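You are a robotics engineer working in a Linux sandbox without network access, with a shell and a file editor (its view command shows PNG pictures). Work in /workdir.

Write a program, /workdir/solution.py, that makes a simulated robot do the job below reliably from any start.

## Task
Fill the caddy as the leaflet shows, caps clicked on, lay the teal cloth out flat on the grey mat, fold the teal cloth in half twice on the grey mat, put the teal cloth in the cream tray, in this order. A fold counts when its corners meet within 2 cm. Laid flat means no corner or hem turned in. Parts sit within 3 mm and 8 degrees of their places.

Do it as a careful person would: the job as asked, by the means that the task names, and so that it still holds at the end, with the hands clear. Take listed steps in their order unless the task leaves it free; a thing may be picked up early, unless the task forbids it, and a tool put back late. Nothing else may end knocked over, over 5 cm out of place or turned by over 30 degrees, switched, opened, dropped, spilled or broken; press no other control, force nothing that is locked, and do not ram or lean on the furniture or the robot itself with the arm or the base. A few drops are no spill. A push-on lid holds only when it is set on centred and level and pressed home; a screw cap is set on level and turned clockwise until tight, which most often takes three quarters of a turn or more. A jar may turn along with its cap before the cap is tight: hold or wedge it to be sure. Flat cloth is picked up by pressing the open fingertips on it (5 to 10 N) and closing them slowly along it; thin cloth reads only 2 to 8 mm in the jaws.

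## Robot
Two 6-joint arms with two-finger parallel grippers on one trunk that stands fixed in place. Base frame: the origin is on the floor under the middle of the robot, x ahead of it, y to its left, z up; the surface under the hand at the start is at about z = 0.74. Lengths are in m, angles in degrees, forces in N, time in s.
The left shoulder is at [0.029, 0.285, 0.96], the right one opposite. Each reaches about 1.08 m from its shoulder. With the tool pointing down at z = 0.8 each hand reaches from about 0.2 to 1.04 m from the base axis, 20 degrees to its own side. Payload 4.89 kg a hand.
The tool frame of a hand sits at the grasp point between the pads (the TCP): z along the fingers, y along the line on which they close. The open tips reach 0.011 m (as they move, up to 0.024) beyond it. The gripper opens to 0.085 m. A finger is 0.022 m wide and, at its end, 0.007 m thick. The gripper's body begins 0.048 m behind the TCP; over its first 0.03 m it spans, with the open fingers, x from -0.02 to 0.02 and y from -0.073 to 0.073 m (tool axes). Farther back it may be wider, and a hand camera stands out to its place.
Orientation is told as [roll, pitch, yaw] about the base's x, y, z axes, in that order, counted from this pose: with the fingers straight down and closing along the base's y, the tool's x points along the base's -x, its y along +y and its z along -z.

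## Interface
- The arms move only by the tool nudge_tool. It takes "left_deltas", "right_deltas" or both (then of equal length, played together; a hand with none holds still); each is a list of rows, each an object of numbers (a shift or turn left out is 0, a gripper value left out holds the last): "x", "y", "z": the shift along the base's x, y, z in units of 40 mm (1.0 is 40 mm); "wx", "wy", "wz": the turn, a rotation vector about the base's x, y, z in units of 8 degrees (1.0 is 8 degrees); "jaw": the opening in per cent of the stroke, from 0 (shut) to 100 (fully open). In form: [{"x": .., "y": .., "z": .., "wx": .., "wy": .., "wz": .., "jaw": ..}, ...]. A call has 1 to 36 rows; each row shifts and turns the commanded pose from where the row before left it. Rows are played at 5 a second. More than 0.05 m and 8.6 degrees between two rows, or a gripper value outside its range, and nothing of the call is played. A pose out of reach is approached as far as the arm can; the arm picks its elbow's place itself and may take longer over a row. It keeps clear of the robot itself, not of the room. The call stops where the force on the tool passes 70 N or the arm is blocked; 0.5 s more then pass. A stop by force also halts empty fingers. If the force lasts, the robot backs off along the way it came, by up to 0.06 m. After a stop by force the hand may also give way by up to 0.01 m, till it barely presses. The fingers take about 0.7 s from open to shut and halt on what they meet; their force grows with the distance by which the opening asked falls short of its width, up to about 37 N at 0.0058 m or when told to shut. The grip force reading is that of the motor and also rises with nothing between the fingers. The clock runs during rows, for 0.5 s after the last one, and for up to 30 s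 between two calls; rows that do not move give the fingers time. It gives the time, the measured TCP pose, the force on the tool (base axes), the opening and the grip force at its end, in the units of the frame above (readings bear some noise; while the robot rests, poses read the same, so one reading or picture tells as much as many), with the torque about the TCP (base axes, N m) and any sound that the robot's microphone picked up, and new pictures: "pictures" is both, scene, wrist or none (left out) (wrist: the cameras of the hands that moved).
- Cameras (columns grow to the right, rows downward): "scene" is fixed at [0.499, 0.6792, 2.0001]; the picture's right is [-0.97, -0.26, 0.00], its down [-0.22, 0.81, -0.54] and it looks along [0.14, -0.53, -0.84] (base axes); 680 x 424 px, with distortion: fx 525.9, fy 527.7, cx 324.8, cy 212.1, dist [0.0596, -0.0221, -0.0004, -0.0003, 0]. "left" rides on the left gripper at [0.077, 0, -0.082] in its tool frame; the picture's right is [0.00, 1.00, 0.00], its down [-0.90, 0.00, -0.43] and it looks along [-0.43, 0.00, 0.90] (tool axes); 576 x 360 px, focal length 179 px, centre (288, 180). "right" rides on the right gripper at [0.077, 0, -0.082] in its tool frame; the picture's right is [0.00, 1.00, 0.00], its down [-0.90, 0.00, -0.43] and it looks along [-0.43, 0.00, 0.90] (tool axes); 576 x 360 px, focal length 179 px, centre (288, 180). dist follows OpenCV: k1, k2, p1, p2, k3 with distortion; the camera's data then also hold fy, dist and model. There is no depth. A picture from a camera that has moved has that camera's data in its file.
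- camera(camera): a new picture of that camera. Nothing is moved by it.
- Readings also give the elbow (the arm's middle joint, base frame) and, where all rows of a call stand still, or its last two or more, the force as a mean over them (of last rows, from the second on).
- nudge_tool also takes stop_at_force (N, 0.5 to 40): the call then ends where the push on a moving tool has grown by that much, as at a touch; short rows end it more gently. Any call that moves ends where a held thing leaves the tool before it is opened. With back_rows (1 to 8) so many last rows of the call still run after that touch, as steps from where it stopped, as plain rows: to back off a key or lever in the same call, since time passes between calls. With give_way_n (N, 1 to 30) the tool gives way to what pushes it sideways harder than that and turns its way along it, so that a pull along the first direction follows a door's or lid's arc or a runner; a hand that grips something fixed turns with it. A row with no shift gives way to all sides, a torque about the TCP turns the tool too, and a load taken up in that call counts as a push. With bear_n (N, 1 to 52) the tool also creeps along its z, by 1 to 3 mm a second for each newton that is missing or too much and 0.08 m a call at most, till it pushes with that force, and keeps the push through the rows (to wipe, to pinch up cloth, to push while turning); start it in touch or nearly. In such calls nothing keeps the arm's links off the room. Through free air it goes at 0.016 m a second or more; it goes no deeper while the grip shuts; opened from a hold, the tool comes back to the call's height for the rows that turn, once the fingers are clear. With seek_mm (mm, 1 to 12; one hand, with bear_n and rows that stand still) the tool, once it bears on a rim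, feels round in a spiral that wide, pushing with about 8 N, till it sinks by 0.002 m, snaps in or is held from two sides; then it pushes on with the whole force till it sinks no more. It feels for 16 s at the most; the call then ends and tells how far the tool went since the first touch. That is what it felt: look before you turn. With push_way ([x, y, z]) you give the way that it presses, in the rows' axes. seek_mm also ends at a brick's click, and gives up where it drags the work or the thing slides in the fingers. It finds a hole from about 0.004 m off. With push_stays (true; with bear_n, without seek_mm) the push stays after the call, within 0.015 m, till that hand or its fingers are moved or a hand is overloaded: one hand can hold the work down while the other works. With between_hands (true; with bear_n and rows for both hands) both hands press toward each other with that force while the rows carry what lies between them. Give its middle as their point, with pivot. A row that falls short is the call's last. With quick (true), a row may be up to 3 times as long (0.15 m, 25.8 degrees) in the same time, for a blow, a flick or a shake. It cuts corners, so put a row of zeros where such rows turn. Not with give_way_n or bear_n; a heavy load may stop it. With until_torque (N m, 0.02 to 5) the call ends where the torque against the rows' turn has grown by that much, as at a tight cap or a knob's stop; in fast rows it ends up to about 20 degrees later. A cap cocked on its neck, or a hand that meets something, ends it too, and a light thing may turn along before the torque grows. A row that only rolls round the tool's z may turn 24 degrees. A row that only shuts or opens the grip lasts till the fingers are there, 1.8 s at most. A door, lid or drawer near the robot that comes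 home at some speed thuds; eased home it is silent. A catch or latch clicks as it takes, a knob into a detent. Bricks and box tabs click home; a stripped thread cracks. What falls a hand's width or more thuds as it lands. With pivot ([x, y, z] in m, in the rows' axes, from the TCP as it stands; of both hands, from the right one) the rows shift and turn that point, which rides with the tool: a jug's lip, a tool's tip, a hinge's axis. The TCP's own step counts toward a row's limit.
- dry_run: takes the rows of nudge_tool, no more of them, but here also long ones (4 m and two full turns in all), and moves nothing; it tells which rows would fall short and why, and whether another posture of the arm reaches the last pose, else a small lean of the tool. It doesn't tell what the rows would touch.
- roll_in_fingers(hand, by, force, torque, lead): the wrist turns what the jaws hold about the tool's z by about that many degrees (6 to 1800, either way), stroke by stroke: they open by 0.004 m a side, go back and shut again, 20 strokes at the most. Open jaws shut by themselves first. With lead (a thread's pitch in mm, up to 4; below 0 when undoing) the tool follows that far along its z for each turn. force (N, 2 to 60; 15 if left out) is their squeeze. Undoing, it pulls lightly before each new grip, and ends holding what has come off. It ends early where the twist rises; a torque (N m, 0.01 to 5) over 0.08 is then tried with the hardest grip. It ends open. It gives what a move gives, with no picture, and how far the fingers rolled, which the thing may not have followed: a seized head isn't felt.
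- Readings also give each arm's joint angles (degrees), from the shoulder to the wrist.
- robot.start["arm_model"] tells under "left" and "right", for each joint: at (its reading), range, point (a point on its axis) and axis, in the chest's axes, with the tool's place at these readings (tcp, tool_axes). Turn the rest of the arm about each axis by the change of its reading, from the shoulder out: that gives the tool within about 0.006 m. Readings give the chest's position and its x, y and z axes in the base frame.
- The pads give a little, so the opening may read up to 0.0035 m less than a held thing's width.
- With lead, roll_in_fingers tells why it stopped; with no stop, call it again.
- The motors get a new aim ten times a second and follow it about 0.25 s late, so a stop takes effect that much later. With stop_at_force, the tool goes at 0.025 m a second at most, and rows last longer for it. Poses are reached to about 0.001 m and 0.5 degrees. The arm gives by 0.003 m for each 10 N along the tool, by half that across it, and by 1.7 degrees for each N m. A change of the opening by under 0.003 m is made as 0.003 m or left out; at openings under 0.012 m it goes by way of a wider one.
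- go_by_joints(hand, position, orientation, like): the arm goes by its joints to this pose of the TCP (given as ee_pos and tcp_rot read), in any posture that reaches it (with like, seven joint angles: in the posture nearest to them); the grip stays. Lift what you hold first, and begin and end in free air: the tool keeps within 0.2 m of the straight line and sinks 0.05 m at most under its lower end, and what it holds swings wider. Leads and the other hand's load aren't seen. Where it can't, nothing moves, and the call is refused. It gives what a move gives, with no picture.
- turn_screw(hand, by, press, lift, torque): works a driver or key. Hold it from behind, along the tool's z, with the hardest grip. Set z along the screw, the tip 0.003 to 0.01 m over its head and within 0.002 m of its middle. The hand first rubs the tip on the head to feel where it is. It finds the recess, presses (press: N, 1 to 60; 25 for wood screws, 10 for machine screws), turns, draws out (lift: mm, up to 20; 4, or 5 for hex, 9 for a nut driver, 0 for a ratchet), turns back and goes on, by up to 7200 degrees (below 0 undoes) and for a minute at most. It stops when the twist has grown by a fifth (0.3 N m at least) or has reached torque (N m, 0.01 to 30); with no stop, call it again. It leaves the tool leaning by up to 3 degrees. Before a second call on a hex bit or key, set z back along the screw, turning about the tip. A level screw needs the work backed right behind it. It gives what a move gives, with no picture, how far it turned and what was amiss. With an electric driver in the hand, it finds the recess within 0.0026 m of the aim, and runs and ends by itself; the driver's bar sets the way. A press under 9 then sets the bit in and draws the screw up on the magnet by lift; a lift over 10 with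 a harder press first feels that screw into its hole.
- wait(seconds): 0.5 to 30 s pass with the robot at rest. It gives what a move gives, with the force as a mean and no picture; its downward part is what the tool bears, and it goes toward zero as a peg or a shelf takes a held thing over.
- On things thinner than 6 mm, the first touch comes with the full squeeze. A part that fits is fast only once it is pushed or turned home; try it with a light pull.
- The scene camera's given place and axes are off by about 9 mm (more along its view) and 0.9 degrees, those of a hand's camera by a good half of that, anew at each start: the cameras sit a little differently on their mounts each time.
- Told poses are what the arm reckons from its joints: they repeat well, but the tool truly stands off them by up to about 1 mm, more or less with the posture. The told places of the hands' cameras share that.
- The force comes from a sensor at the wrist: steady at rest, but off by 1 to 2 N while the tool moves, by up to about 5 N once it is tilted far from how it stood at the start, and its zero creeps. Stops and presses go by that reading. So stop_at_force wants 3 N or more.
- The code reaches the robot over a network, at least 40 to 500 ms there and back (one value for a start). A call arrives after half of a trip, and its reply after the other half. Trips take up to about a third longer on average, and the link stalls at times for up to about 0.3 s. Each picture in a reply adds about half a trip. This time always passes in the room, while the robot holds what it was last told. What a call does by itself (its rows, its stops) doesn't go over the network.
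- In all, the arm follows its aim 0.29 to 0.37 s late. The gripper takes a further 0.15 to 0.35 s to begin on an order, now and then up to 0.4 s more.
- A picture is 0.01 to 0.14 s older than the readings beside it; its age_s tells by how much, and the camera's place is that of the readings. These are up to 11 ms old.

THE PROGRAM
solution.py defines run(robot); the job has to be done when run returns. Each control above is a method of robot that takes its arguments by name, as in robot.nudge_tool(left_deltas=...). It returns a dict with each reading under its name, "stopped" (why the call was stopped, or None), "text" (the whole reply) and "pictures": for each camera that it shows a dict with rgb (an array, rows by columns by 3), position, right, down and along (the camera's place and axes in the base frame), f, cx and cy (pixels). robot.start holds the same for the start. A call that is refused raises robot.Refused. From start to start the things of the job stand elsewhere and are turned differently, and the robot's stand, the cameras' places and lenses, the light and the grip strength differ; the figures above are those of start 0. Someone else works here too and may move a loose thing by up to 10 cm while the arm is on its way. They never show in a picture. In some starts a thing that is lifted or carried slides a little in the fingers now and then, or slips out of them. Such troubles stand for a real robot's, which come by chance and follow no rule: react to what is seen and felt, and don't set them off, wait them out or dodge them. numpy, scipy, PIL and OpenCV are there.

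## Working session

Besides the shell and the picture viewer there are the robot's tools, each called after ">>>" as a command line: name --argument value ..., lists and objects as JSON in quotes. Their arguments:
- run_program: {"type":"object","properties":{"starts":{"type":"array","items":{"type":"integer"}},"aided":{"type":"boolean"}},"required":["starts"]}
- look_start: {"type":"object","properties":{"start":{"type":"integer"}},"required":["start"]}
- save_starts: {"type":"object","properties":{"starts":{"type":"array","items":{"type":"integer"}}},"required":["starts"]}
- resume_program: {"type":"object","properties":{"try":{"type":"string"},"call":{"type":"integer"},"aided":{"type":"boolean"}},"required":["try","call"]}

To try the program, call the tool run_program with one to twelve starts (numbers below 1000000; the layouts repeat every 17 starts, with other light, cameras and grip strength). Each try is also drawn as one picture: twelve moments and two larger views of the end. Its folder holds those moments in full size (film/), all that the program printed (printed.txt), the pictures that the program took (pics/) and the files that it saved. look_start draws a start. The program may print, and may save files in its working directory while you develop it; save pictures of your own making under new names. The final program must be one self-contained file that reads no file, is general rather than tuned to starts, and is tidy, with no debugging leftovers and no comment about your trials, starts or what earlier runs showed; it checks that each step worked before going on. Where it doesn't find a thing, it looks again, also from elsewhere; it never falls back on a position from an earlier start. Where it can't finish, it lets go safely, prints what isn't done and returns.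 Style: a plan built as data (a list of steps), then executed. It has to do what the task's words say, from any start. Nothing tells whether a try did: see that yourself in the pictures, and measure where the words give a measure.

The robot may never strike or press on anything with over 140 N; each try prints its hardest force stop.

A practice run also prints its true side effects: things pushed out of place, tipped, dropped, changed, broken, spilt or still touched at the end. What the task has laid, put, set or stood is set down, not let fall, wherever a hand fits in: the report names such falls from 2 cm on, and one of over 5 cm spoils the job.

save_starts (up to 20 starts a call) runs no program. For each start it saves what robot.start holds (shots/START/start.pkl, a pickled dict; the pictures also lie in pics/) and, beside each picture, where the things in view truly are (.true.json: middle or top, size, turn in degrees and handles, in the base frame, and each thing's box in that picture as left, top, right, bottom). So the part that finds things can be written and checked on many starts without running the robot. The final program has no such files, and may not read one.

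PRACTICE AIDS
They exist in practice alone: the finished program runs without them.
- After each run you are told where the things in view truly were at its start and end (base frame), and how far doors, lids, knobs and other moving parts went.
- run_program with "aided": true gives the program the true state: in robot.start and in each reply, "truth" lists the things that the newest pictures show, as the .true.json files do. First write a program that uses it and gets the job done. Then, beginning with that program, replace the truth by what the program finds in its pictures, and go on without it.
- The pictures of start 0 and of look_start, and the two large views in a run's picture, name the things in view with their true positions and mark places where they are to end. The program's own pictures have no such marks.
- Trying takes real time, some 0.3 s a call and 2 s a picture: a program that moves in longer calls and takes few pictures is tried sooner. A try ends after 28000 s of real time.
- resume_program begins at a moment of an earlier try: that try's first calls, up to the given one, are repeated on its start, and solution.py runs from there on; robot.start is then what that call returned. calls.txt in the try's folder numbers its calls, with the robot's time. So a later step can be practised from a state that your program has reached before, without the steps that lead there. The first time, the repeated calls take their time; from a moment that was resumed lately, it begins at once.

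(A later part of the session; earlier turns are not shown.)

```bash
cd /workdir; cat dev/h_handle.py dev/i_spread.py
```

```text
# ---------------------------------------------------------------- handling the cloth

PINCH_FORCE = 8
EMPTY_GAP = 0.0001
LOW_TRAVEL_Z = 0.86
DOWNWARD = [0, 0, -1]


class Lost(Exception):
    """The cloth isn't in the fingers, or doesn't lie as it should."""


def closing_along(way, about=0.0):
    """The yaw nearest to the given one at which the fingers close along this direction."""
    return about + wrap(bearing(way) - 90 - about, 180)


def tips_over(place, hand, xy, height, axes, gap=0.0):
    """The pose with the lowest edge of the finger tips so high over this point of the mat."""
    def tcp(tool):
        return at(xy, MAT_Z + height) - tip_reach(gap) * tool[:, 2] + 0.011 * abs(tool[2, 0]) * UP

    leant = axes
    for _ in range(2):
        leant = place.rig.leaning(hand, [tcp(leant), tcp(leant) + 0.03 * UP], axes, level=height < 0.05)
    return Pose(tcp(leant), leant)


def tips_of(rig, hand):
    """Where the finger tips are; their height counts from the mat."""
    return rig.position(hand) + tip_reach(rig.gap(hand)) * rig.axes(hand)[:, 2] - MAT_Z * UP


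def rise(place, hands, height, step=0.02, still=0):
    rig = place.rig
    rig.shift(step, still, **{hand: Pose(rig.position(hand) + height * UP) for hand in hands})


def press_on(place, grips, gap, force, clear=0.006, **options):
    """Sets the open finger tips of one or both hands on the cloth. A grip is a point and the tool's axes."""
    rig = place.rig
    low = {hand: tips_over(place, hand, xy, clear, axes, gap) for hand, (xy, axes) in grips.items()}
    place.fly(LOW_TRAVEL_Z, **{hand: Pose(pose.position + 0.03 * UP, pose.axes, gap) for hand, pose in low.items()})
    if any(dist(rig.position(hand), pose.position) > 0.04 for hand, pose in low.items()):
        raise Lost("the hand doesn't get to the cloth")
    rig.shift(0.015, 1, **low)
    rig.play({hand: [{}] * 5 for hand in grips}, bear_n=force, push_way=DOWNWARD, **options)


def pinch(place, grips, gap, clear=0.006, force=PINCH_FORCE):
    """Gathers the cloth under the finger tips and lifts it a little. Gives the hands that hold it."""
    rig = place.rig
    press_on(place, grips, gap, force, clear)
    for _ in range(4):
        count = 2 + int(max(map(rig.gap, grips)) / 0.008)
        rows = {hand: [{"jaw": float(100 * g / STROKE)} for g in np.linspace(rig.gap(hand), 0, count + 1)[1:]] + [{}] * 2
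                for hand in grips}
        if rig.play(rows, bear_n=force, push_way=DOWNWARD):
            break
    rig.shift(0.008, 2, **{hand: Pose(rig.position(hand) + 0.016 * UP, gap=0.0) for hand in grips})
    note('gaps', gap, {h: rig.gap(h) for h in grips})  #DEV
    return [hand for hand in grips if rig.gap(hand) > EMPTY_GAP]


def carry(place, *stations, step=ROW_SHIFT, still=0):
    """Takes hands that hold the cloth through stations, each a pose per hand, and makes sure that they still do."""
    rig = place.rig
    for poses in stations:
        rig.shift(step, still, **poses)
        if any(rig.gap(hand) < EMPTY_GAP for hand in poses):
            raise Lost("the cloth slipped from the fingers")
        if any(dist(rig.position(hand), pose.position) > 0.02 for hand, pose in poses.items()):
            raise Lost("the hand is held up")


def release(place, *hands, gap=0.035):
    rig = place.rig
    rig.set_gap(**{hand: gap for hand in hands})
    rig.shift(0.02, **{hand: Pose(rig.position(hand) - 0.05 * rig.axes(hand)[:, 2]) for hand in hands})


def abreast(place, middle, angle, width, height, axes):
    """Both hands side by side, facing this way, with their finger tips so far apart."""
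    return {hand: tips_over(place, hand, middle + SIDE[hand] * width / 2 * heading(angle + 90), height, axes[hand])
            for hand in HANDS}


def aside(place, hand):
    return place.hover(hand, place.spot(-0.12, 0.33 * SIDE[hand]), 0.95)


def look_at_cloth(place, hand, xy, z=0.93):
    outline = see_cloth([place.look_from(hand, place.hover(hand, xy + [0.04, 0.0], z), z)], around(xy))
    if outline is None:
        raise Lost("the cloth isn't where it was laid")
    return outline


def overview(place):
    """The cloth's outline, seen by both hands from over the mat, or else from over the rest of the table."""
    rig, views = place.rig, []
    for ahead, out, z in ((-0.06, 0.11, 1.0), (0.04, 0.3, 1.05), (-0.12, 0.42, 1.05)):
        place.fly(still=2, **{hand: place.hover(hand, place.spot(ahead, out * SIDE[hand]), z) for hand in HANDS})
        views += [rig.look(hand) for hand in HANDS]
        outline = see_cloth(views, place.grid(0.003))
        if outline:
            return see_cloth(views, around(outline.centre))
    raise Failed("the teal cloth is not to be seen on the table")


def on_mat(place, points, margin=0.0):
    return bool(np.all(np.abs((points - place.mat.centre) @ frame(place.mat.yaw)) < MAT_SIDE / 2 + margin))


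# ---------------------------------------------------------------- spreading the cloth

LANE = -0.09
FLAT_AHEAD = -0.02
ALONG_HEM, OFF_HEM = 0.042, 0.022
DIAGONAL = CLOTH_SIDE * 2 ** 0.5


def take_tip(place, hand, tip, along, yaw=0.0, clear=0.008):
    """Pinches the cloth a little way in from a point of its outline: at a corner, on the hem that runs most this way."""
    hem, other_hem = sorted(tip.hems, key=lambda h: -h @ along)
    for more, force in ((0.0, 8), (0.008, 10), (0.014, 12)):
        if 70 < tip.angle < 125:
            xy, way = tip.xy + (ALONG_HEM + more / 2) * hem + OFF_HEM * other_hem, hem
        else:
            xy, way = tip.xy + (0.045 + more / 2) * tip.inward, tip.inward
        if pinch(place, {hand: (xy, down(closing_along(way, yaw - 20 * SIDE[hand])))}, 0.048 + more, clear, force):
            return
    raise Lost("the cloth can't be pinched up")


def take_middle(place, hand, outline, near):
    """Pinches the top layer well inside the outline."""
    inner = outline.grid.xy[::5, ::5][outline.mask[::5, ::5]]
    xy = inner[np.argmax(np.minimum(outline.depth(inner), 0.035) - 0.1 * np.linalg.norm(inner - near, axis=1))]
    if not any(pinch(place, {hand: (xy, down(yaw))}, 0.06, 0.014) for yaw in (0, -60 * SIDE[hand])):
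        raise Lost("the cloth can't be pinched up")


def put_down(place, hand):
    rig = place.rig
    rig.shift(0.025, **{hand: tips_over(place, hand, tips_of(rig, hand), 0.012, down(rig.yaw(hand)))})
    release(place, hand)


def trail(place, hand):
    """Lets the cloth hang from the hand and drags it down along the mat: its lowest corner comes to lie last."""
    rig, side, other = place.rig, SIDE[hand], OTHER[hand]
    axes = down(rig.yaw(hand))

    def over(left, height):
        return {hand: tips_over(place, hand, place.spot(LANE, 0.03 + left * side), height, axes)}

    place.fly(**{other: aside(place, other)})
    here = tips_of(rig, hand)
    carry(place, {hand: tips_over(place, hand, here, 0.2, axes)}, over(-0.14, 0.41), still=2)
    carry(place, over(-0.14, 0.37), over(0.17, 0.08), over(0.22, 0.07), step=0.03)
    return look_at_cloth(place, other, place.spot(LANE, -0.06 * side), 0.91)


def take_diagonal(place, hand):
    """From one hold anywhere, goes from corner to corner till the hands hold two opposite ones."""
    rig = place.rig
    for count in range(8):
        outline, other = trail(place, hand), OTHER[hand]
        tip = outline.end(-SIDE[hand] * heading(place.mat.yaw + 90))
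        length = dist(at(tip.xy, 0), tips_of(rig, hand))
        note('trail', round(length, 3), round(tip.angle), held(place))  #DEV
        show('trail', outline, [tip.xy], place.spot(LANE, 0.03))  #DEV
        if length > DIAGONAL - 0.08:
            return take_tip(place, other, tip, -heading(place.mat.yaw))
        put_down(place, hand)
        place.fly(**{hand: aside(place, hand)})
        hand = other
        if count % 3 == 2:
            take_middle(place, hand, outline, outline.centre)
        else:
            take_tip(place, hand, tip, (-1) ** count * heading(place.mat.yaw))
    raise Lost("the cloth doesn't hang out to its length")


def stretch(place, axes, height, most):
    """Lifts the cloth with both hands and draws them apart till it is taut. Gives the width at which it just is."""
    rig, middle = place.rig, place.spot(-0.03, 0.0)
    left, right = (tips_of(rig, hand)[:2] for hand in HANDS)
    width = max(0.17, min(dist(left, right), most) - 0.03)
    level = {hand: down(rig.yaw(hand)) for hand in HANDS}
    carry(place, abreast(place, (left + right) / 2, bearing(left - right) - 90, width, 0.14, level),
          abreast(place, middle, place.mat.yaw, width, height, axes), step=0.03, still=2)

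    def pull():
        return (rig.force("right") - rig.force("left"))[:2] @ heading(place.mat.yaw + 90) / 2

    slack = pull()
    while width < most:
        width += 0.012
        carry(place, abreast(place, middle, place.mat.yaw, width, height, axes), still=3)
        if pull() - slack > 0.9:
            break
    note('stretch', round(width, 3), round(pull() - slack, 1), round(slack, 1), held(place))  #DEV
    return width - 0.008 - 0.004 * (pull() - slack)


def drag_down(place, axes, width, way):
    """Lays what hangs from both hands by drawing it toward the robot as they sink; way lists (ahead, height)."""
    carry(place, *(abreast(place, place.spot(ahead, 0.0), place.mat.yaw, width, height, axes) for ahead, height in way),
          step=0.025)


def take_neighbours(place):
    """From two opposite corners, lays a triangle and moves the right hand to its point."""
    rig = place.rig
    axes = {hand: down(rig.yaw(hand)) for hand in HANDS}
    width = stretch(place, axes, 0.25, DIAGONAL - 0.045)
    drag_down(place, axes, width, ((0.09, 0.24), (0.09, 0.21), (-0.1, 0.05), (-0.15, 0.014)))
    release(place, "right")
    outline = look_at_cloth(place, "right", place.spot(-0.03, -0.03))
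    tip = outline.end(heading(place.mat.yaw))
    show('triangle', outline, [tip.xy], place.spot(-.02, 0))  #DEV
    take_tip(place, "right", tip, -heading(place.mat.yaw + 90), yaw=65)


def whole_hem(place, outline):
    """Grips near two corners that a whole hem joins, for both hands to reach; None if there are none."""
    corners, found = [tip for tip in outline.corners() if 65 < tip.angle < 115], []
    for left in corners:
        for right in corners:
            way, length = unit(left.xy - right.xy), dist(left.xy, right.xy)
            askew = abs(wrap(bearing(way) - place.mat.yaw - 90))
            if not (CLOTH_SIDE - 0.045 < length < CLOTH_SIDE + 0.015 and askew < 100):
                continue
            grips, bent = {}, np.abs(outline.depth(np.linspace(left.xy, right.xy, 30))).max()
            for hand, tip in zip(HANDS, (left, right)):
                hem, other_hem = sorted(tip.hems, key=lambda h: SIDE[hand] * h @ way)
                grips[hand] = (tip.xy + ALONG_HEM * hem + OFF_HEM * other_hem, down(closing_along(hem, bearing(way) - 90)))
                pose = tips_over(place, hand, grips[hand][0], 0.0, grips[hand][1])
                if pose.axes[2, 2] > -0.85 or abs(pose.axes[2, 1]) > 0.05 or not place.table.covers(tip.xy, -0.005):
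                    bent = np.inf
            if bent < 0.025:
                flaws = abs(left.angle - 90) + abs(right.angle - 90) + 1000 * (bent + abs(length - CLOTH_SIDE))
                found.append((flaws + askew / 6, grips))
    return min(found, key=lambda f: f[0])[1] if found else None


def pinch_both(place, grips, gap):
    for more in (0.0, 0.008, 0.016):
        holding = pinch(place, grips, gap + more, force=PINCH_FORCE + 250 * more)
        grips = {hand: grip for hand, grip in grips.items() if hand not in holding}
        if not grips:
            return
    raise Lost("the cloth can't be pinched up")


def far_hem_grips(place, outline):
    """Places inside the hem that lies farthest ahead, to draw the cloth by, and the length of that hem."""
    left, right = (outline.end(heading(place.mat.yaw + 45 * SIDE[hand]), 0.008).xy for hand in HANDS)
    way, length = unit(left - right), dist(left, right)
    middle = outline.edge((left + right) / 2 + 0.05 * across(way), -across(way)) + 0.04 * across(way)
    middle = max((middle, (left + right) / 2 + 0.04 * across(way)), key=lambda xy: xy @ across(way))
    half = max(length / 2 - 0.05, 0.088)
    return {hand: (middle + SIDE[hand] * half * way, down(closing_along(way))) for hand in HANDS}, length


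def draw_onto_mat(place, grips, hem_length):
    """With both hands pressing on the cloth, slides it square onto the mat and draws its far hem straight."""
    rig = place.rig
    slack = CLOTH_SIDE - hem_length
    width = dist(grips["left"][0], grips["right"][0]) + (slack if 0 < slack < 0.04 else 0.0)
    goal = {hand: tips_over(place, hand, place.spot(FLAT_AHEAD + CLOTH_SIDE / 2 - 0.04, SIDE[hand] * width / 2), 0.0,
                            down(place.mat.yaw), rig.gap(hand)) for hand in HANDS}
    for _ in range(3):
        if rig.move(0.01, 1, dict(bear_n=9, push_way=DOWNWARD), **goal) or not rig.felt_leave():
            break
    rise(place, HANDS, 0.04)


def lay_over_edge(place):
    """Lays the cloth down with its held hem just beyond the table's edge, where that falls straight by its own weight,
    and slides it back onto the mat. False if too little of it lay on the table: the left hand then still holds it."""
    rig, edge = place.rig, place.table.low[0]
    askew = wrap(bearing(tips_of(rig, "left") - tips_of(rig, "right")) - place.mat.yaw - 90)
    axes = {hand: down(rig.yaw(hand) - askew) for hand in HANDS}
    width = stretch(place, axes, 0.31, CLOTH_SIDE - 0.03)
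    drag_down(place, axes, width, ((edge + 0.29, 0.3), (edge + 0.29, 0.26), (edge + 0.07, 0.045), (edge - 0.03, 0.012)))
    rig.set_gap(right=0.04)
    rise(place, ["right"], 0.06)
    outline = look_at_cloth(place, "right", place.spot(edge + 0.09, -0.05), 0.95)
    grips, hem_length = far_hem_grips(place, outline)
    depth = min((xy - place.spot(edge, 0.0)) @ heading(place.mat.yaw) for xy, _ in grips.values())
    note('edge', round(depth, 3), round(hem_length, 3))  #DEV
    show('edge', outline, [g[0] for g in grips.values()], place.spot(-.06, 0))  #DEV
    if depth < 0.1 or hem_length < 0.17 or outline.depth([xy for xy, _ in grips.values()]).min() < 0.005:
        carry(place, {"left": tips_over(place, "left", tips_of(rig, "left"), 0.06, axes["left"])})
        return False
    press_on(place, {"right": grips["right"]}, 0.07, 6, push_stays=True)
    rig.set_gap(left=0.04)
    rise(place, ["left"], 0.06)
    press_on(place, {"left": grips["left"]}, 0.07, 6)
    draw_onto_mat(place, grips, hem_length)
    return True


def tauten(place, outline, quad):
    """Presses on two opposite corners and draws them apart by as much as they lack; then the other two."""
    rig = place.rig
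    for ahead in (1, -1):
        ends = {hand: quad.point(ahead * SIDE[hand], SIDE[hand]) for hand in HANDS}
        way, slack = unit(ends["left"] - ends["right"]), DIAGONAL - dist(*ends.values())
        grips = {hand: (xy - SIDE[hand] * 0.06 * way, down(closing_along(across(way)))) for hand, xy in ends.items()}
        press_on(place, grips, 0.05, 8)
        out = at(way * np.clip(slack / 2 + 0.003, 0.003, 0.02), 0.0)
        rig.move(0.003, 2, dict(bear_n=8, push_way=DOWNWARD),
                 **{hand: Pose(rig.position(hand) + SIDE[hand] * out) for hand in HANDS})
        note('taut', round(slack, 3), [rig.force(h) for h in HANDS])  #DEV
        rise(place, HANDS, 0.04)


def lay_out(place, outline):
    """Picks the cloth up as it lies and lays it out anew."""
    grips = whole_hem(place, outline) if outline.area > 0.6 * CLOTH_SIDE ** 2 else None
    if grips:
        note('hem')  #DEV
        pinch_both(place, grips, 0.048)
    else:
        hand = "left" if (outline.centre - place.mat.centre) @ heading(place.mat.yaw + 90) > -0.03 else "right"
        place.fly(**{OTHER[hand]: aside(place, OTHER[hand])})
        if outline.area < 0.5 * CLOTH_SIDE ** 2:
            outline = look_at_cloth(place, hand, outline.centre)
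        tip = outline.end(heading(place.mat.yaw + 30 * SIDE[hand]))
        show('heap', outline, [tip.xy])  #DEV
        take_tip(place, hand, tip, -heading(place.mat.yaw), clear=0.012)
        take_diagonal(place, hand)
        take_neighbours(place)
    for _ in range(3):
        if lay_over_edge(place):
            return
        take_diagonal(place, "left")
        take_neighbours(place)
    raise Lost("the cloth doesn't hang open")


def let_cloth_go(place):
    """Sets down on the mat whatever the hands still hold of the cloth."""
    rig = place.rig
    holding = [hand for hand in HANDS if EMPTY_GAP < rig.gap(hand) < 0.012]
    for hand in HANDS:
        if hand not in holding:
            place.fly(**{hand: aside(place, hand)})
    if holding:
        for height in (0.2, 0.02):
            rig.shift(0.03, **{hand: tips_over(place, hand, place.spot(-0.03, 0.18 * SIDE[hand] * (len(holding) - 1) / 2),
                                               height, down(rig.yaw(hand))) for hand in holding})
        release(place, *holding)


def lay_flat(place):
    tautened = 0
    for _ in range(12):
        outline = overview(place)
        quad = Quad(outline, place.mat.yaw)
        note('quad', quad.sides, round(quad.ragged, 4), round(quad.skew, 1), round(quad.yaw), quad.centre - place.mat.centre)  #DEV
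        show('laid', outline, quad.corners, place.spot(-.02, 0))  #DEV
        short = CLOTH_SIDE - quad.sides.min()
        if tautened and short < 0.012 and quad.ragged < 0.014 and on_mat(place, outline.points, 0.003):
            return
        try:
            if short < 0.035 and quad.ragged < 0.025 and tautened < 2 and on_mat(place, outline.points, 0.02):
                tauten(place, outline, quad)
                tautened += 1
            else:
                tautened = 0
                lay_out(place, outline)
        except Lost as trouble:
            note('LOST', trouble)  #DEV
            let_cloth_go(place)
    raise Failed("the cloth doesn't come to lie flat")
```

```bash
cd /workdir; cat dev/d_parts.py dev/e_room.py
```

```text
# ---------------------------------------------------------------- finding the caddy and its parts

# A part is round. Its bands run from the top down, in mm: (colour, upper height, radius, lower height, radius).
# grip is the height at which the finger tips take it, and socket the colour of its place in the caddy.
Part = namedtuple("Part", "name socket radius height grip bands")


def part(name, socket, grip, *bands):
    return Part(name, socket, max(max(b[2], b[4]) for b in bands) / 1000, bands[0][1] / 1000, grip / 1000, bands)


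def bottle(name, colour, radius, height):
    return part(name, colour, height - 38, ("pale", height, 7, height - 13, 7),
                (colour, height - 13, radius - 3, height - 15.5, radius), (colour, height - 15.5, radius, 36, radius),
                ("pale", 36, radius, 15, radius), (colour, 15, radius, 0, radius))


def cap(colour, radius):
    return part(colour + " cap", colour, 4, (colour, 20, radius, 0, radius))


BOTTLES = {"green": bottle("lens polish bottle", "green", 13, 65), "red": bottle("alcohol bottle", "red", 15, 73),
           "blue": bottle("screen spray bottle", "blue", 17, 83)}
CAPS = {"green": cap("green", 11), "red": cap("red", 13), "blue": cap("blue", 15)}
TOOLS = [
    part("putty pot", "pale", 22, ("pale", 42, 16, 35, 16), ("pale", 35, 16, 32, 19), ("pale", 32, 19, 0, 19)),
    part("air blower", "orange", 23, (None, 82, 2, 54, 4), ("orange", 54, 11, 40, 21), ("orange", 40, 21, 0, 21)),
    part("swab tube", "yellow", 28, ("pale", 54, 11.5, 47, 11.5), ("yellow", 47, 11.5, 44, 14),
         ("yellow", 44, 14, 37, 14), ("pale", 37, 14, 16, 14), ("yellow", 16, 14, 0, 14)),
    part("lens brush", "purple", 24, (None, 69, 8, 62, 10), (None, 62, 10, 42, 7.5), ("purple", 42, 9, 39, 11),
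         ("purple", 39, 11, 0, 11))]
PARTS = [*BOTTLES.values(), *CAPS.values(), *TOOLS]

# Sockets by colour: the place in the caddy's own axes and the radius of the coloured rim.
SOCKETS = {"pale": (-0.028, -0.079, 0.0225), "purple": (-0.028, -0.027, 0.0145), "orange": (-0.028, 0.027, 0.0245),
           "yellow": (-0.028, 0.081, 0.0175), "green": (0.028, -0.06, 0.0165), "red": (0.028, 0.0, 0.0185),
           "blue": (0.028, 0.06, 0.0205)}
CADDY_HALF = np.array([0.058, 0.108])
RIM_Z, SOCKET_FLOOR_Z = TABLE_Z + 0.02, TABLE_Z + 0.004


class Caddy(namedtuple("Caddy", "centre yaw")):
    def socket(self, colour):
        x, y, _ = SOCKETS[colour]
        return self.centre + x * heading(self.yaw) + y * heading(self.yaw + 90)

    def covers(self, xy, margin=0.0):
        local = (xy - self.centre) @ frame(self.yaw)
        return np.all(np.abs(local) < CADDY_HALF + margin, -1)


def overhead(views, grid, colour, z):
    """A colour's likeness on the level z, averaged over the views that see each cell."""
    total, count = 0.0, 0.0
    for view in views:
        pixels = grid.pixels(view, z)
        seen = view.sees(pixels)
        total, count = total + view.sample(pixels, view.colour(colour)) * seen, count + seen
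    return (total / np.maximum(count, 1)).astype(np.float32)


def ring_mean(image, grid, inner, outer):
    reach = int(outer / grid.cell) + 1
    radius = np.hypot(*np.mgrid[-reach:reach + 1, -reach:reach + 1]) * grid.cell
    kernel = ((radius >= inner) & (radius <= outer)).astype(np.float32)
    return cv2.filter2D(image, -1, kernel / kernel.sum(), borderType=cv2.BORDER_CONSTANT)


def find_table(views, mat):
    """The outline of the table top: the rectangle around the wood that joins the mat."""
    grid = Grid(mat.centre - [0.6, 1.0], mat.centre + [0.6, 1.0], 0.005)
    wood = cv2.morphologyEx((overhead(views, grid, "wood", TABLE_Z) > 0.5).astype(np.uint8), cv2.MORPH_OPEN, disc(2))
    labels, _ = ndimage.label(wood | (np.abs(grid.xy - mat.centre).max(-1) < MAT_SIDE / 2 + 0.02))
    top = (labels == labels[tuple(grid.index(mat.centre).astype(int))]) & (wood > 0)
    local = (grid.xy[top] - mat.centre) @ frame(mat.yaw)
    return Table(mat, *np.percentile(local, [0.2, 99.8], axis=0))


class Table(namedtuple("Table", "mat low high")):
    def covers(self, xy, margin=0.0):
        local = (xy - self.mat.centre) @ frame(self.mat.yaw)
        return np.all((local > self.low - margin) & (local < self.high + margin), -1)


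def find_caddy(views, grid):
    """The caddy, roughly: where the rims of all colours stand in their pattern."""
    rims = {}
    for colour, (_, _, radius) in SOCKETS.items():
        image = overhead(views, grid, colour, RIM_Z)
        rims[colour] = (ring_mean(image, grid, radius - 0.003, radius + 0.002)
                        - ring_mean(image, grid, radius + 0.004, radius + 0.008))
    found = []
    for yaw in np.arange(-180, 180, 3.0):
        origin = Caddy(np.zeros(2), yaw)
        score = sum(ndimage.shift(rim, -np.round(origin.socket(colour) / grid.cell), order=0)
                    for colour, rim in rims.items()) / len(rims)
        found.append((score.max(), yaw, grid.best(score)))
    score, yaw, centre = max(found, key=lambda f: f[0])
    find_caddy.score = score  #DEV
    return Caddy(centre, yaw) if score > 0.13 else None


def fit_caddy(view, caddy):
    """The caddy's exact place from the rims in a close view; None if they aren't about where they were."""
    angles = np.arange(0, 360, 7.5)
    spokes = np.column_stack([np.cos(np.radians(angles)), np.sin(np.radians(angles))])
    bright = view.rgb.max(2)
    values = np.r_[caddy.centre, caddy.yaw]
    for reach, tolerance in ((0.007, 0.0015), (0.003, 0.0005), (0.0025, 0.0003)):
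        now, steps, marks = Caddy(values[:2], values[2]), np.linspace(-reach, reach, 29), {}
        for colour, (_, _, radius) in SOCKETS.items():
            def pixels(offset):
                points = now.socket(colour) + spokes[:, None] * (radius + steps + offset)[:, None]
                return view.project(lifted(points, RIM_Z))
            middle = pixels(0)
            ridge = view.sample(middle, bright) - np.maximum(*(view.sample(pixels(o), bright) for o in (-0.003, 0.003)))
            ridge = ridge * (view.sample(middle, view.colour(colour)) > 0.3) * view.sees(middle)
            weight = np.clip(ridge - 0.5 * ridge.max(1, keepdims=True), 0, None) + 1e-9
            points = now.socket(colour) + spokes * (radius + weight @ steps / weight.sum(1))[:, None]
            marks[colour] = points[ridge.max(1) > 15]

        def misfit(v):
            return np.concatenate([np.linalg.norm(points - Caddy(v[:2], v[2]).socket(colour), axis=1) - SOCKETS[colour][2]
                                   for colour, points in marks.items()])

        if sum(map(len, marks.values())) < 40:
            return None
        fit = least_squares(misfit, values, loss="cauchy", f_scale=tolerance, x_scale=[0.001, 0.001, 1])
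        values = fit.x
    fit_caddy.fit = fit; fit_caddy.marks = marks  #DEV
    return Caddy(values[:2], values[2]) if np.sum(np.abs(fit.fun) < 0.0007) >= 45 else None


def draw_part(view, thing, foot):
    """How the part would look standing there: the picture's window, its colours in it, and the rim around it."""
    box = np.array(np.meshgrid([-1, 1], [-1, 1], [0, 1])).reshape(3, -1).T
    corners = view.project(foot + box * [thing.radius + 0.007, thing.radius + 0.007, thing.height])
    low, high = np.floor(corners.min(0)).astype(int), np.ceil(corners.max(0)).astype(int)
    if np.any(high - low > 260):
        return None
    fine = (np.stack(np.meshgrid(np.arange(2 * (high[0] - low[0])), np.arange(2 * (high[1] - low[1]))), -1) - 0.5) / 2
    rays = view.rays(low + fine)
    slope = (rays[..., :2] / np.minimum(rays[..., 2:], -1e-3)).astype(np.float32)
    free, nearest, layers = np.ones(fine.shape[:2], bool), np.inf, {}
    for colour, top, top_radius, bottom, bottom_radius in thing.bands:
        gap = np.inf
        for share in np.linspace(0, 1, int(top - bottom) // 2 + 2):
            z = foot[2] + (top + share * (bottom - top)) / 1000
            offset = slope * np.float32(z - view.origin[2]) + (view.origin[:2] - foot[:2]).astype(np.float32)
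            gap = np.minimum(gap, np.hypot(offset[..., 0], offset[..., 1])
                             - np.float32(top_radius + share * (bottom_radius - top_radius)) / 1000)
        if colour:
            layers[colour] = layers.get(colour, False) | (free & (gap < 0))
        free, nearest = free & (gap >= 0), np.minimum(nearest, gap)

    def shrink(mask):
        return cv2.resize(mask.astype(np.float32), tuple(high - low), interpolation=cv2.INTER_AREA)

    return low, {colour: shrink(mask) for colour, mask in layers.items()}, shrink(nearest < 0.005)


def match_part(view, thing, foot, reach):
    """Shifts the part's drawing by up to reach pixels to where it fits best: the new foot and the fit, 0 to 1."""
    drawn = draw_part(view, thing, foot)
    if drawn is None:
        return foot, None
    low, layers, near = drawn
    window = np.stack(np.meshgrid(np.arange(-reach, near.shape[1] + reach), np.arange(-reach, near.shape[0] + reach)), -1)
    seen = view.sample(window + low, view.clear)
    body = sum(layers.values())
    if cv2.matchTemplate(seen, body, cv2.TM_CCORR)[reach, reach] < 0.6 * body.sum():
        return foot, None
    score, weights = 0.0, 0.0
    for colour, layer in layers.items():
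        image = view.sample(window + low, view.colour(colour)) * seen
        region = near if colour != "pale" or len(layers) == 1 else body
        weight = np.sqrt(layer.sum()) * (0.7 if colour == "pale" else 1.0)
        both = cv2.matchTemplate(image, layer, cv2.TM_CCORR)
        either = cv2.matchTemplate(image, region, cv2.TM_CCORR) + cv2.matchTemplate(seen, layer, cv2.TM_CCORR)
        score, weights = score + weight * 2 * both / (either + 1), weights + weight
    score = score / weights
    if list(layers) == ["pale"]:
        outline = cv2.morphologyEx(body, cv2.MORPH_GRADIENT, disc(1))
        edges = view.sample(window + low, view.colour("edge"))
        score = score * (0.3 + 0.7 * cv2.matchTemplate(edges, outline, cv2.TM_CCORR) / outline.sum())
    row, column = np.unravel_index(np.argmax(score), score.shape)
    shift = np.array([column, row], float) - reach
    for axis, line, k in ((0, score[row], column), (1, score[:, column], row)):
        if 0 < k < 2 * reach:
            shift[axis] += 0.5 * (line[k - 1] - line[k + 1]) / min(line[k - 1] - 2 * line[k] + line[k + 1], -1e-9)
    level = foot + 0.7 * thing.height * UP
    return at(view.on_plane(view.project(level) + shift, level[2]), foot[2]), float(score.max())


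def fit_part(view, thing, foot, reach=8):
    for pixels in (reach, 2, 1):
        foot, quality = match_part(view, thing, foot, pixels)
        if quality is None:
            return foot, 0.0
    return foot, quality


def find_part(views, grid, thing, allowed):
    """The place, among the allowed cells, that looks most like the part standing on the table, and how much so."""
    coloured = [band for band in thing.bands if band[0]]
    score = 0.0
    for colour in dict.fromkeys(band[0] for band in coloured):
        _, top, _, _, radius = next(band for band in coloured if band[0] == colour)
        image = overhead(views, grid, colour, TABLE_Z + top / 1000)
        score = score + (ring_mean(image, grid, 0, radius / 1000)
                         - 0.7 * ring_mean(image, grid, radius / 1000 + 0.004, radius / 1000 + 0.01))
    score, found = score * allowed, []
    for _ in range(4):
        xy = grid.best(score)
        score[np.linalg.norm(grid.xy - xy, axis=-1) < 0.015] = 0
        fits = [fit for fit in (match_part(view, thing, at(xy, TABLE_Z), 3) for view in views) if fit[1] is not None]
        if fits:
            quality = np.array([q for _, q in fits])
            found.append((quality.sum() / (len(fits) + 0.15), np.median([foot[:2] for foot, _ in fits], 0)))
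    return max(found, key=lambda f: f[0])[::-1] if found else (None, 0.0)


# ---------------------------------------------------------------- the workplace

TRAVEL_Z = 0.93


class Workplace:
    """The robot and what it knows of the table."""

    def __init__(self, robot):
        self.rig = Rig(robot)
        self.mat = self.table = self.caddy = self.tray = None
        self.standing = {}
        self.placed = {}

    def spot(self, ahead, left):
        """A point of the table, counted from the middle of the mat."""
        return self.mat.centre + frame(self.mat.yaw) @ [ahead, left]

    def grid(self, cell):
        corners = np.array([self.spot(x, y) for x in (self.table.low[0], self.table.high[0])
                            for y in (self.table.low[1], self.table.high[1])])
        return Grid(corners.min(0), corners.max(0), cell)

    def hover(self, hand, xy, z, yaw=0.0, gap=STROKE, lean=(0.0, 0.0)):
        return Pose(at(xy, z), self.rig.leaning(hand, at(xy, z), down(yaw, lean)), gap)

    def travel(self, hand, pose, height=TRAVEL_Z):
        """The way to a pose over everything that stands on the table."""
        here, goal = self.rig.position(hand), pose.position
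        if dist(here[:2], goal[:2]) < 0.01:
            return [pose]
        way = []
        if here[2] < height - 0.01:
            way.append(Pose(at(here, height), self.rig.leaning(hand, at(here, height), self.rig.axes(hand))))
        if goal[2] < height - 0.01:
            way.append(Pose(at(goal, height), self.rig.leaning(hand, at(goal, height), pose.axes), pose.gap))
        return way + [pose]

    def fly(self, height=TRAVEL_Z, still=0, **poses):
        for _ in range(3):
            paths = {hand: self.travel(hand, pose, height) for hand, pose in poses.items()}
            if self.rig.move(still=still, **paths) or not self.rig.felt_leave():
                return

    def look_from(self, hand, pose, height=TRAVEL_Z):
        self.fly(height, 1, **{hand: pose})
        return self.rig.look(hand)

    def parked(self, hand, gap=STROKE):
        return self.hover(hand, self.spot(-0.17, 0.38 * SIDE[hand]), 1.0, gap=gap)


def get_bearings(place):
    """Finds the mat and the table, and learns on the mat's edges how the hand cameras sit."""
    rig = place.rig
    views = [rig.view(name, picture) for name, picture in rig.robot.start["pictures"].items()]
    for ahead in (0.45, 0.6, 0.7):
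        place.mat = find_mat(views)
        if place.mat:
            break
        rig.move(still=1, **{hand: place.hover(hand, (ahead, 0.25 * SIDE[hand]), 1.1) for hand in HANDS})
        views = [rig.look(name) for name in rig.cameras]
    if not place.mat:
        raise Failed("the grey mat is not to be seen")

    views, mats = {hand: [] for hand in HANDS}, {}
    for shift in (0.0, 0.03, -0.04):
        for ahead, out, z, yaw, lean in ((-0.04, 0.17, 1.0, 0, 0), (-0.04, 0.17, 0.94, 75, 0), (0.0, 0.17, 0.89, 0, -20),
                                         (-0.04, 0.17, 0.94, -75, 0), (-0.1, 0.3, 0.98, 0, -10)):
            rig.move(still=2, **{hand: place.hover(hand, place.spot(ahead + shift, out * SIDE[hand]), z, yaw * SIDE[hand],
                                                   lean=(lean, 0)) for hand in HANDS})
            for hand in HANDS:
                views[hand].append(rig.look(hand))
        mats = {hand: calibrate(rig.cameras[hand], views[hand], place.mat) for hand in HANDS}
        if all(mats.values()):
            place.mat = Square(*np.array([np.mean(values, 0) for values in zip(*mats.values())], object))
            place.table = find_table(views["left"] + views["right"], place.mat)
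            note(place.mat, place.table[1:], [rig.cameras[h].mount for h in HANDS])  #DEV
            return
    raise Failed("the hand cameras can't be lined up on the mat")
```

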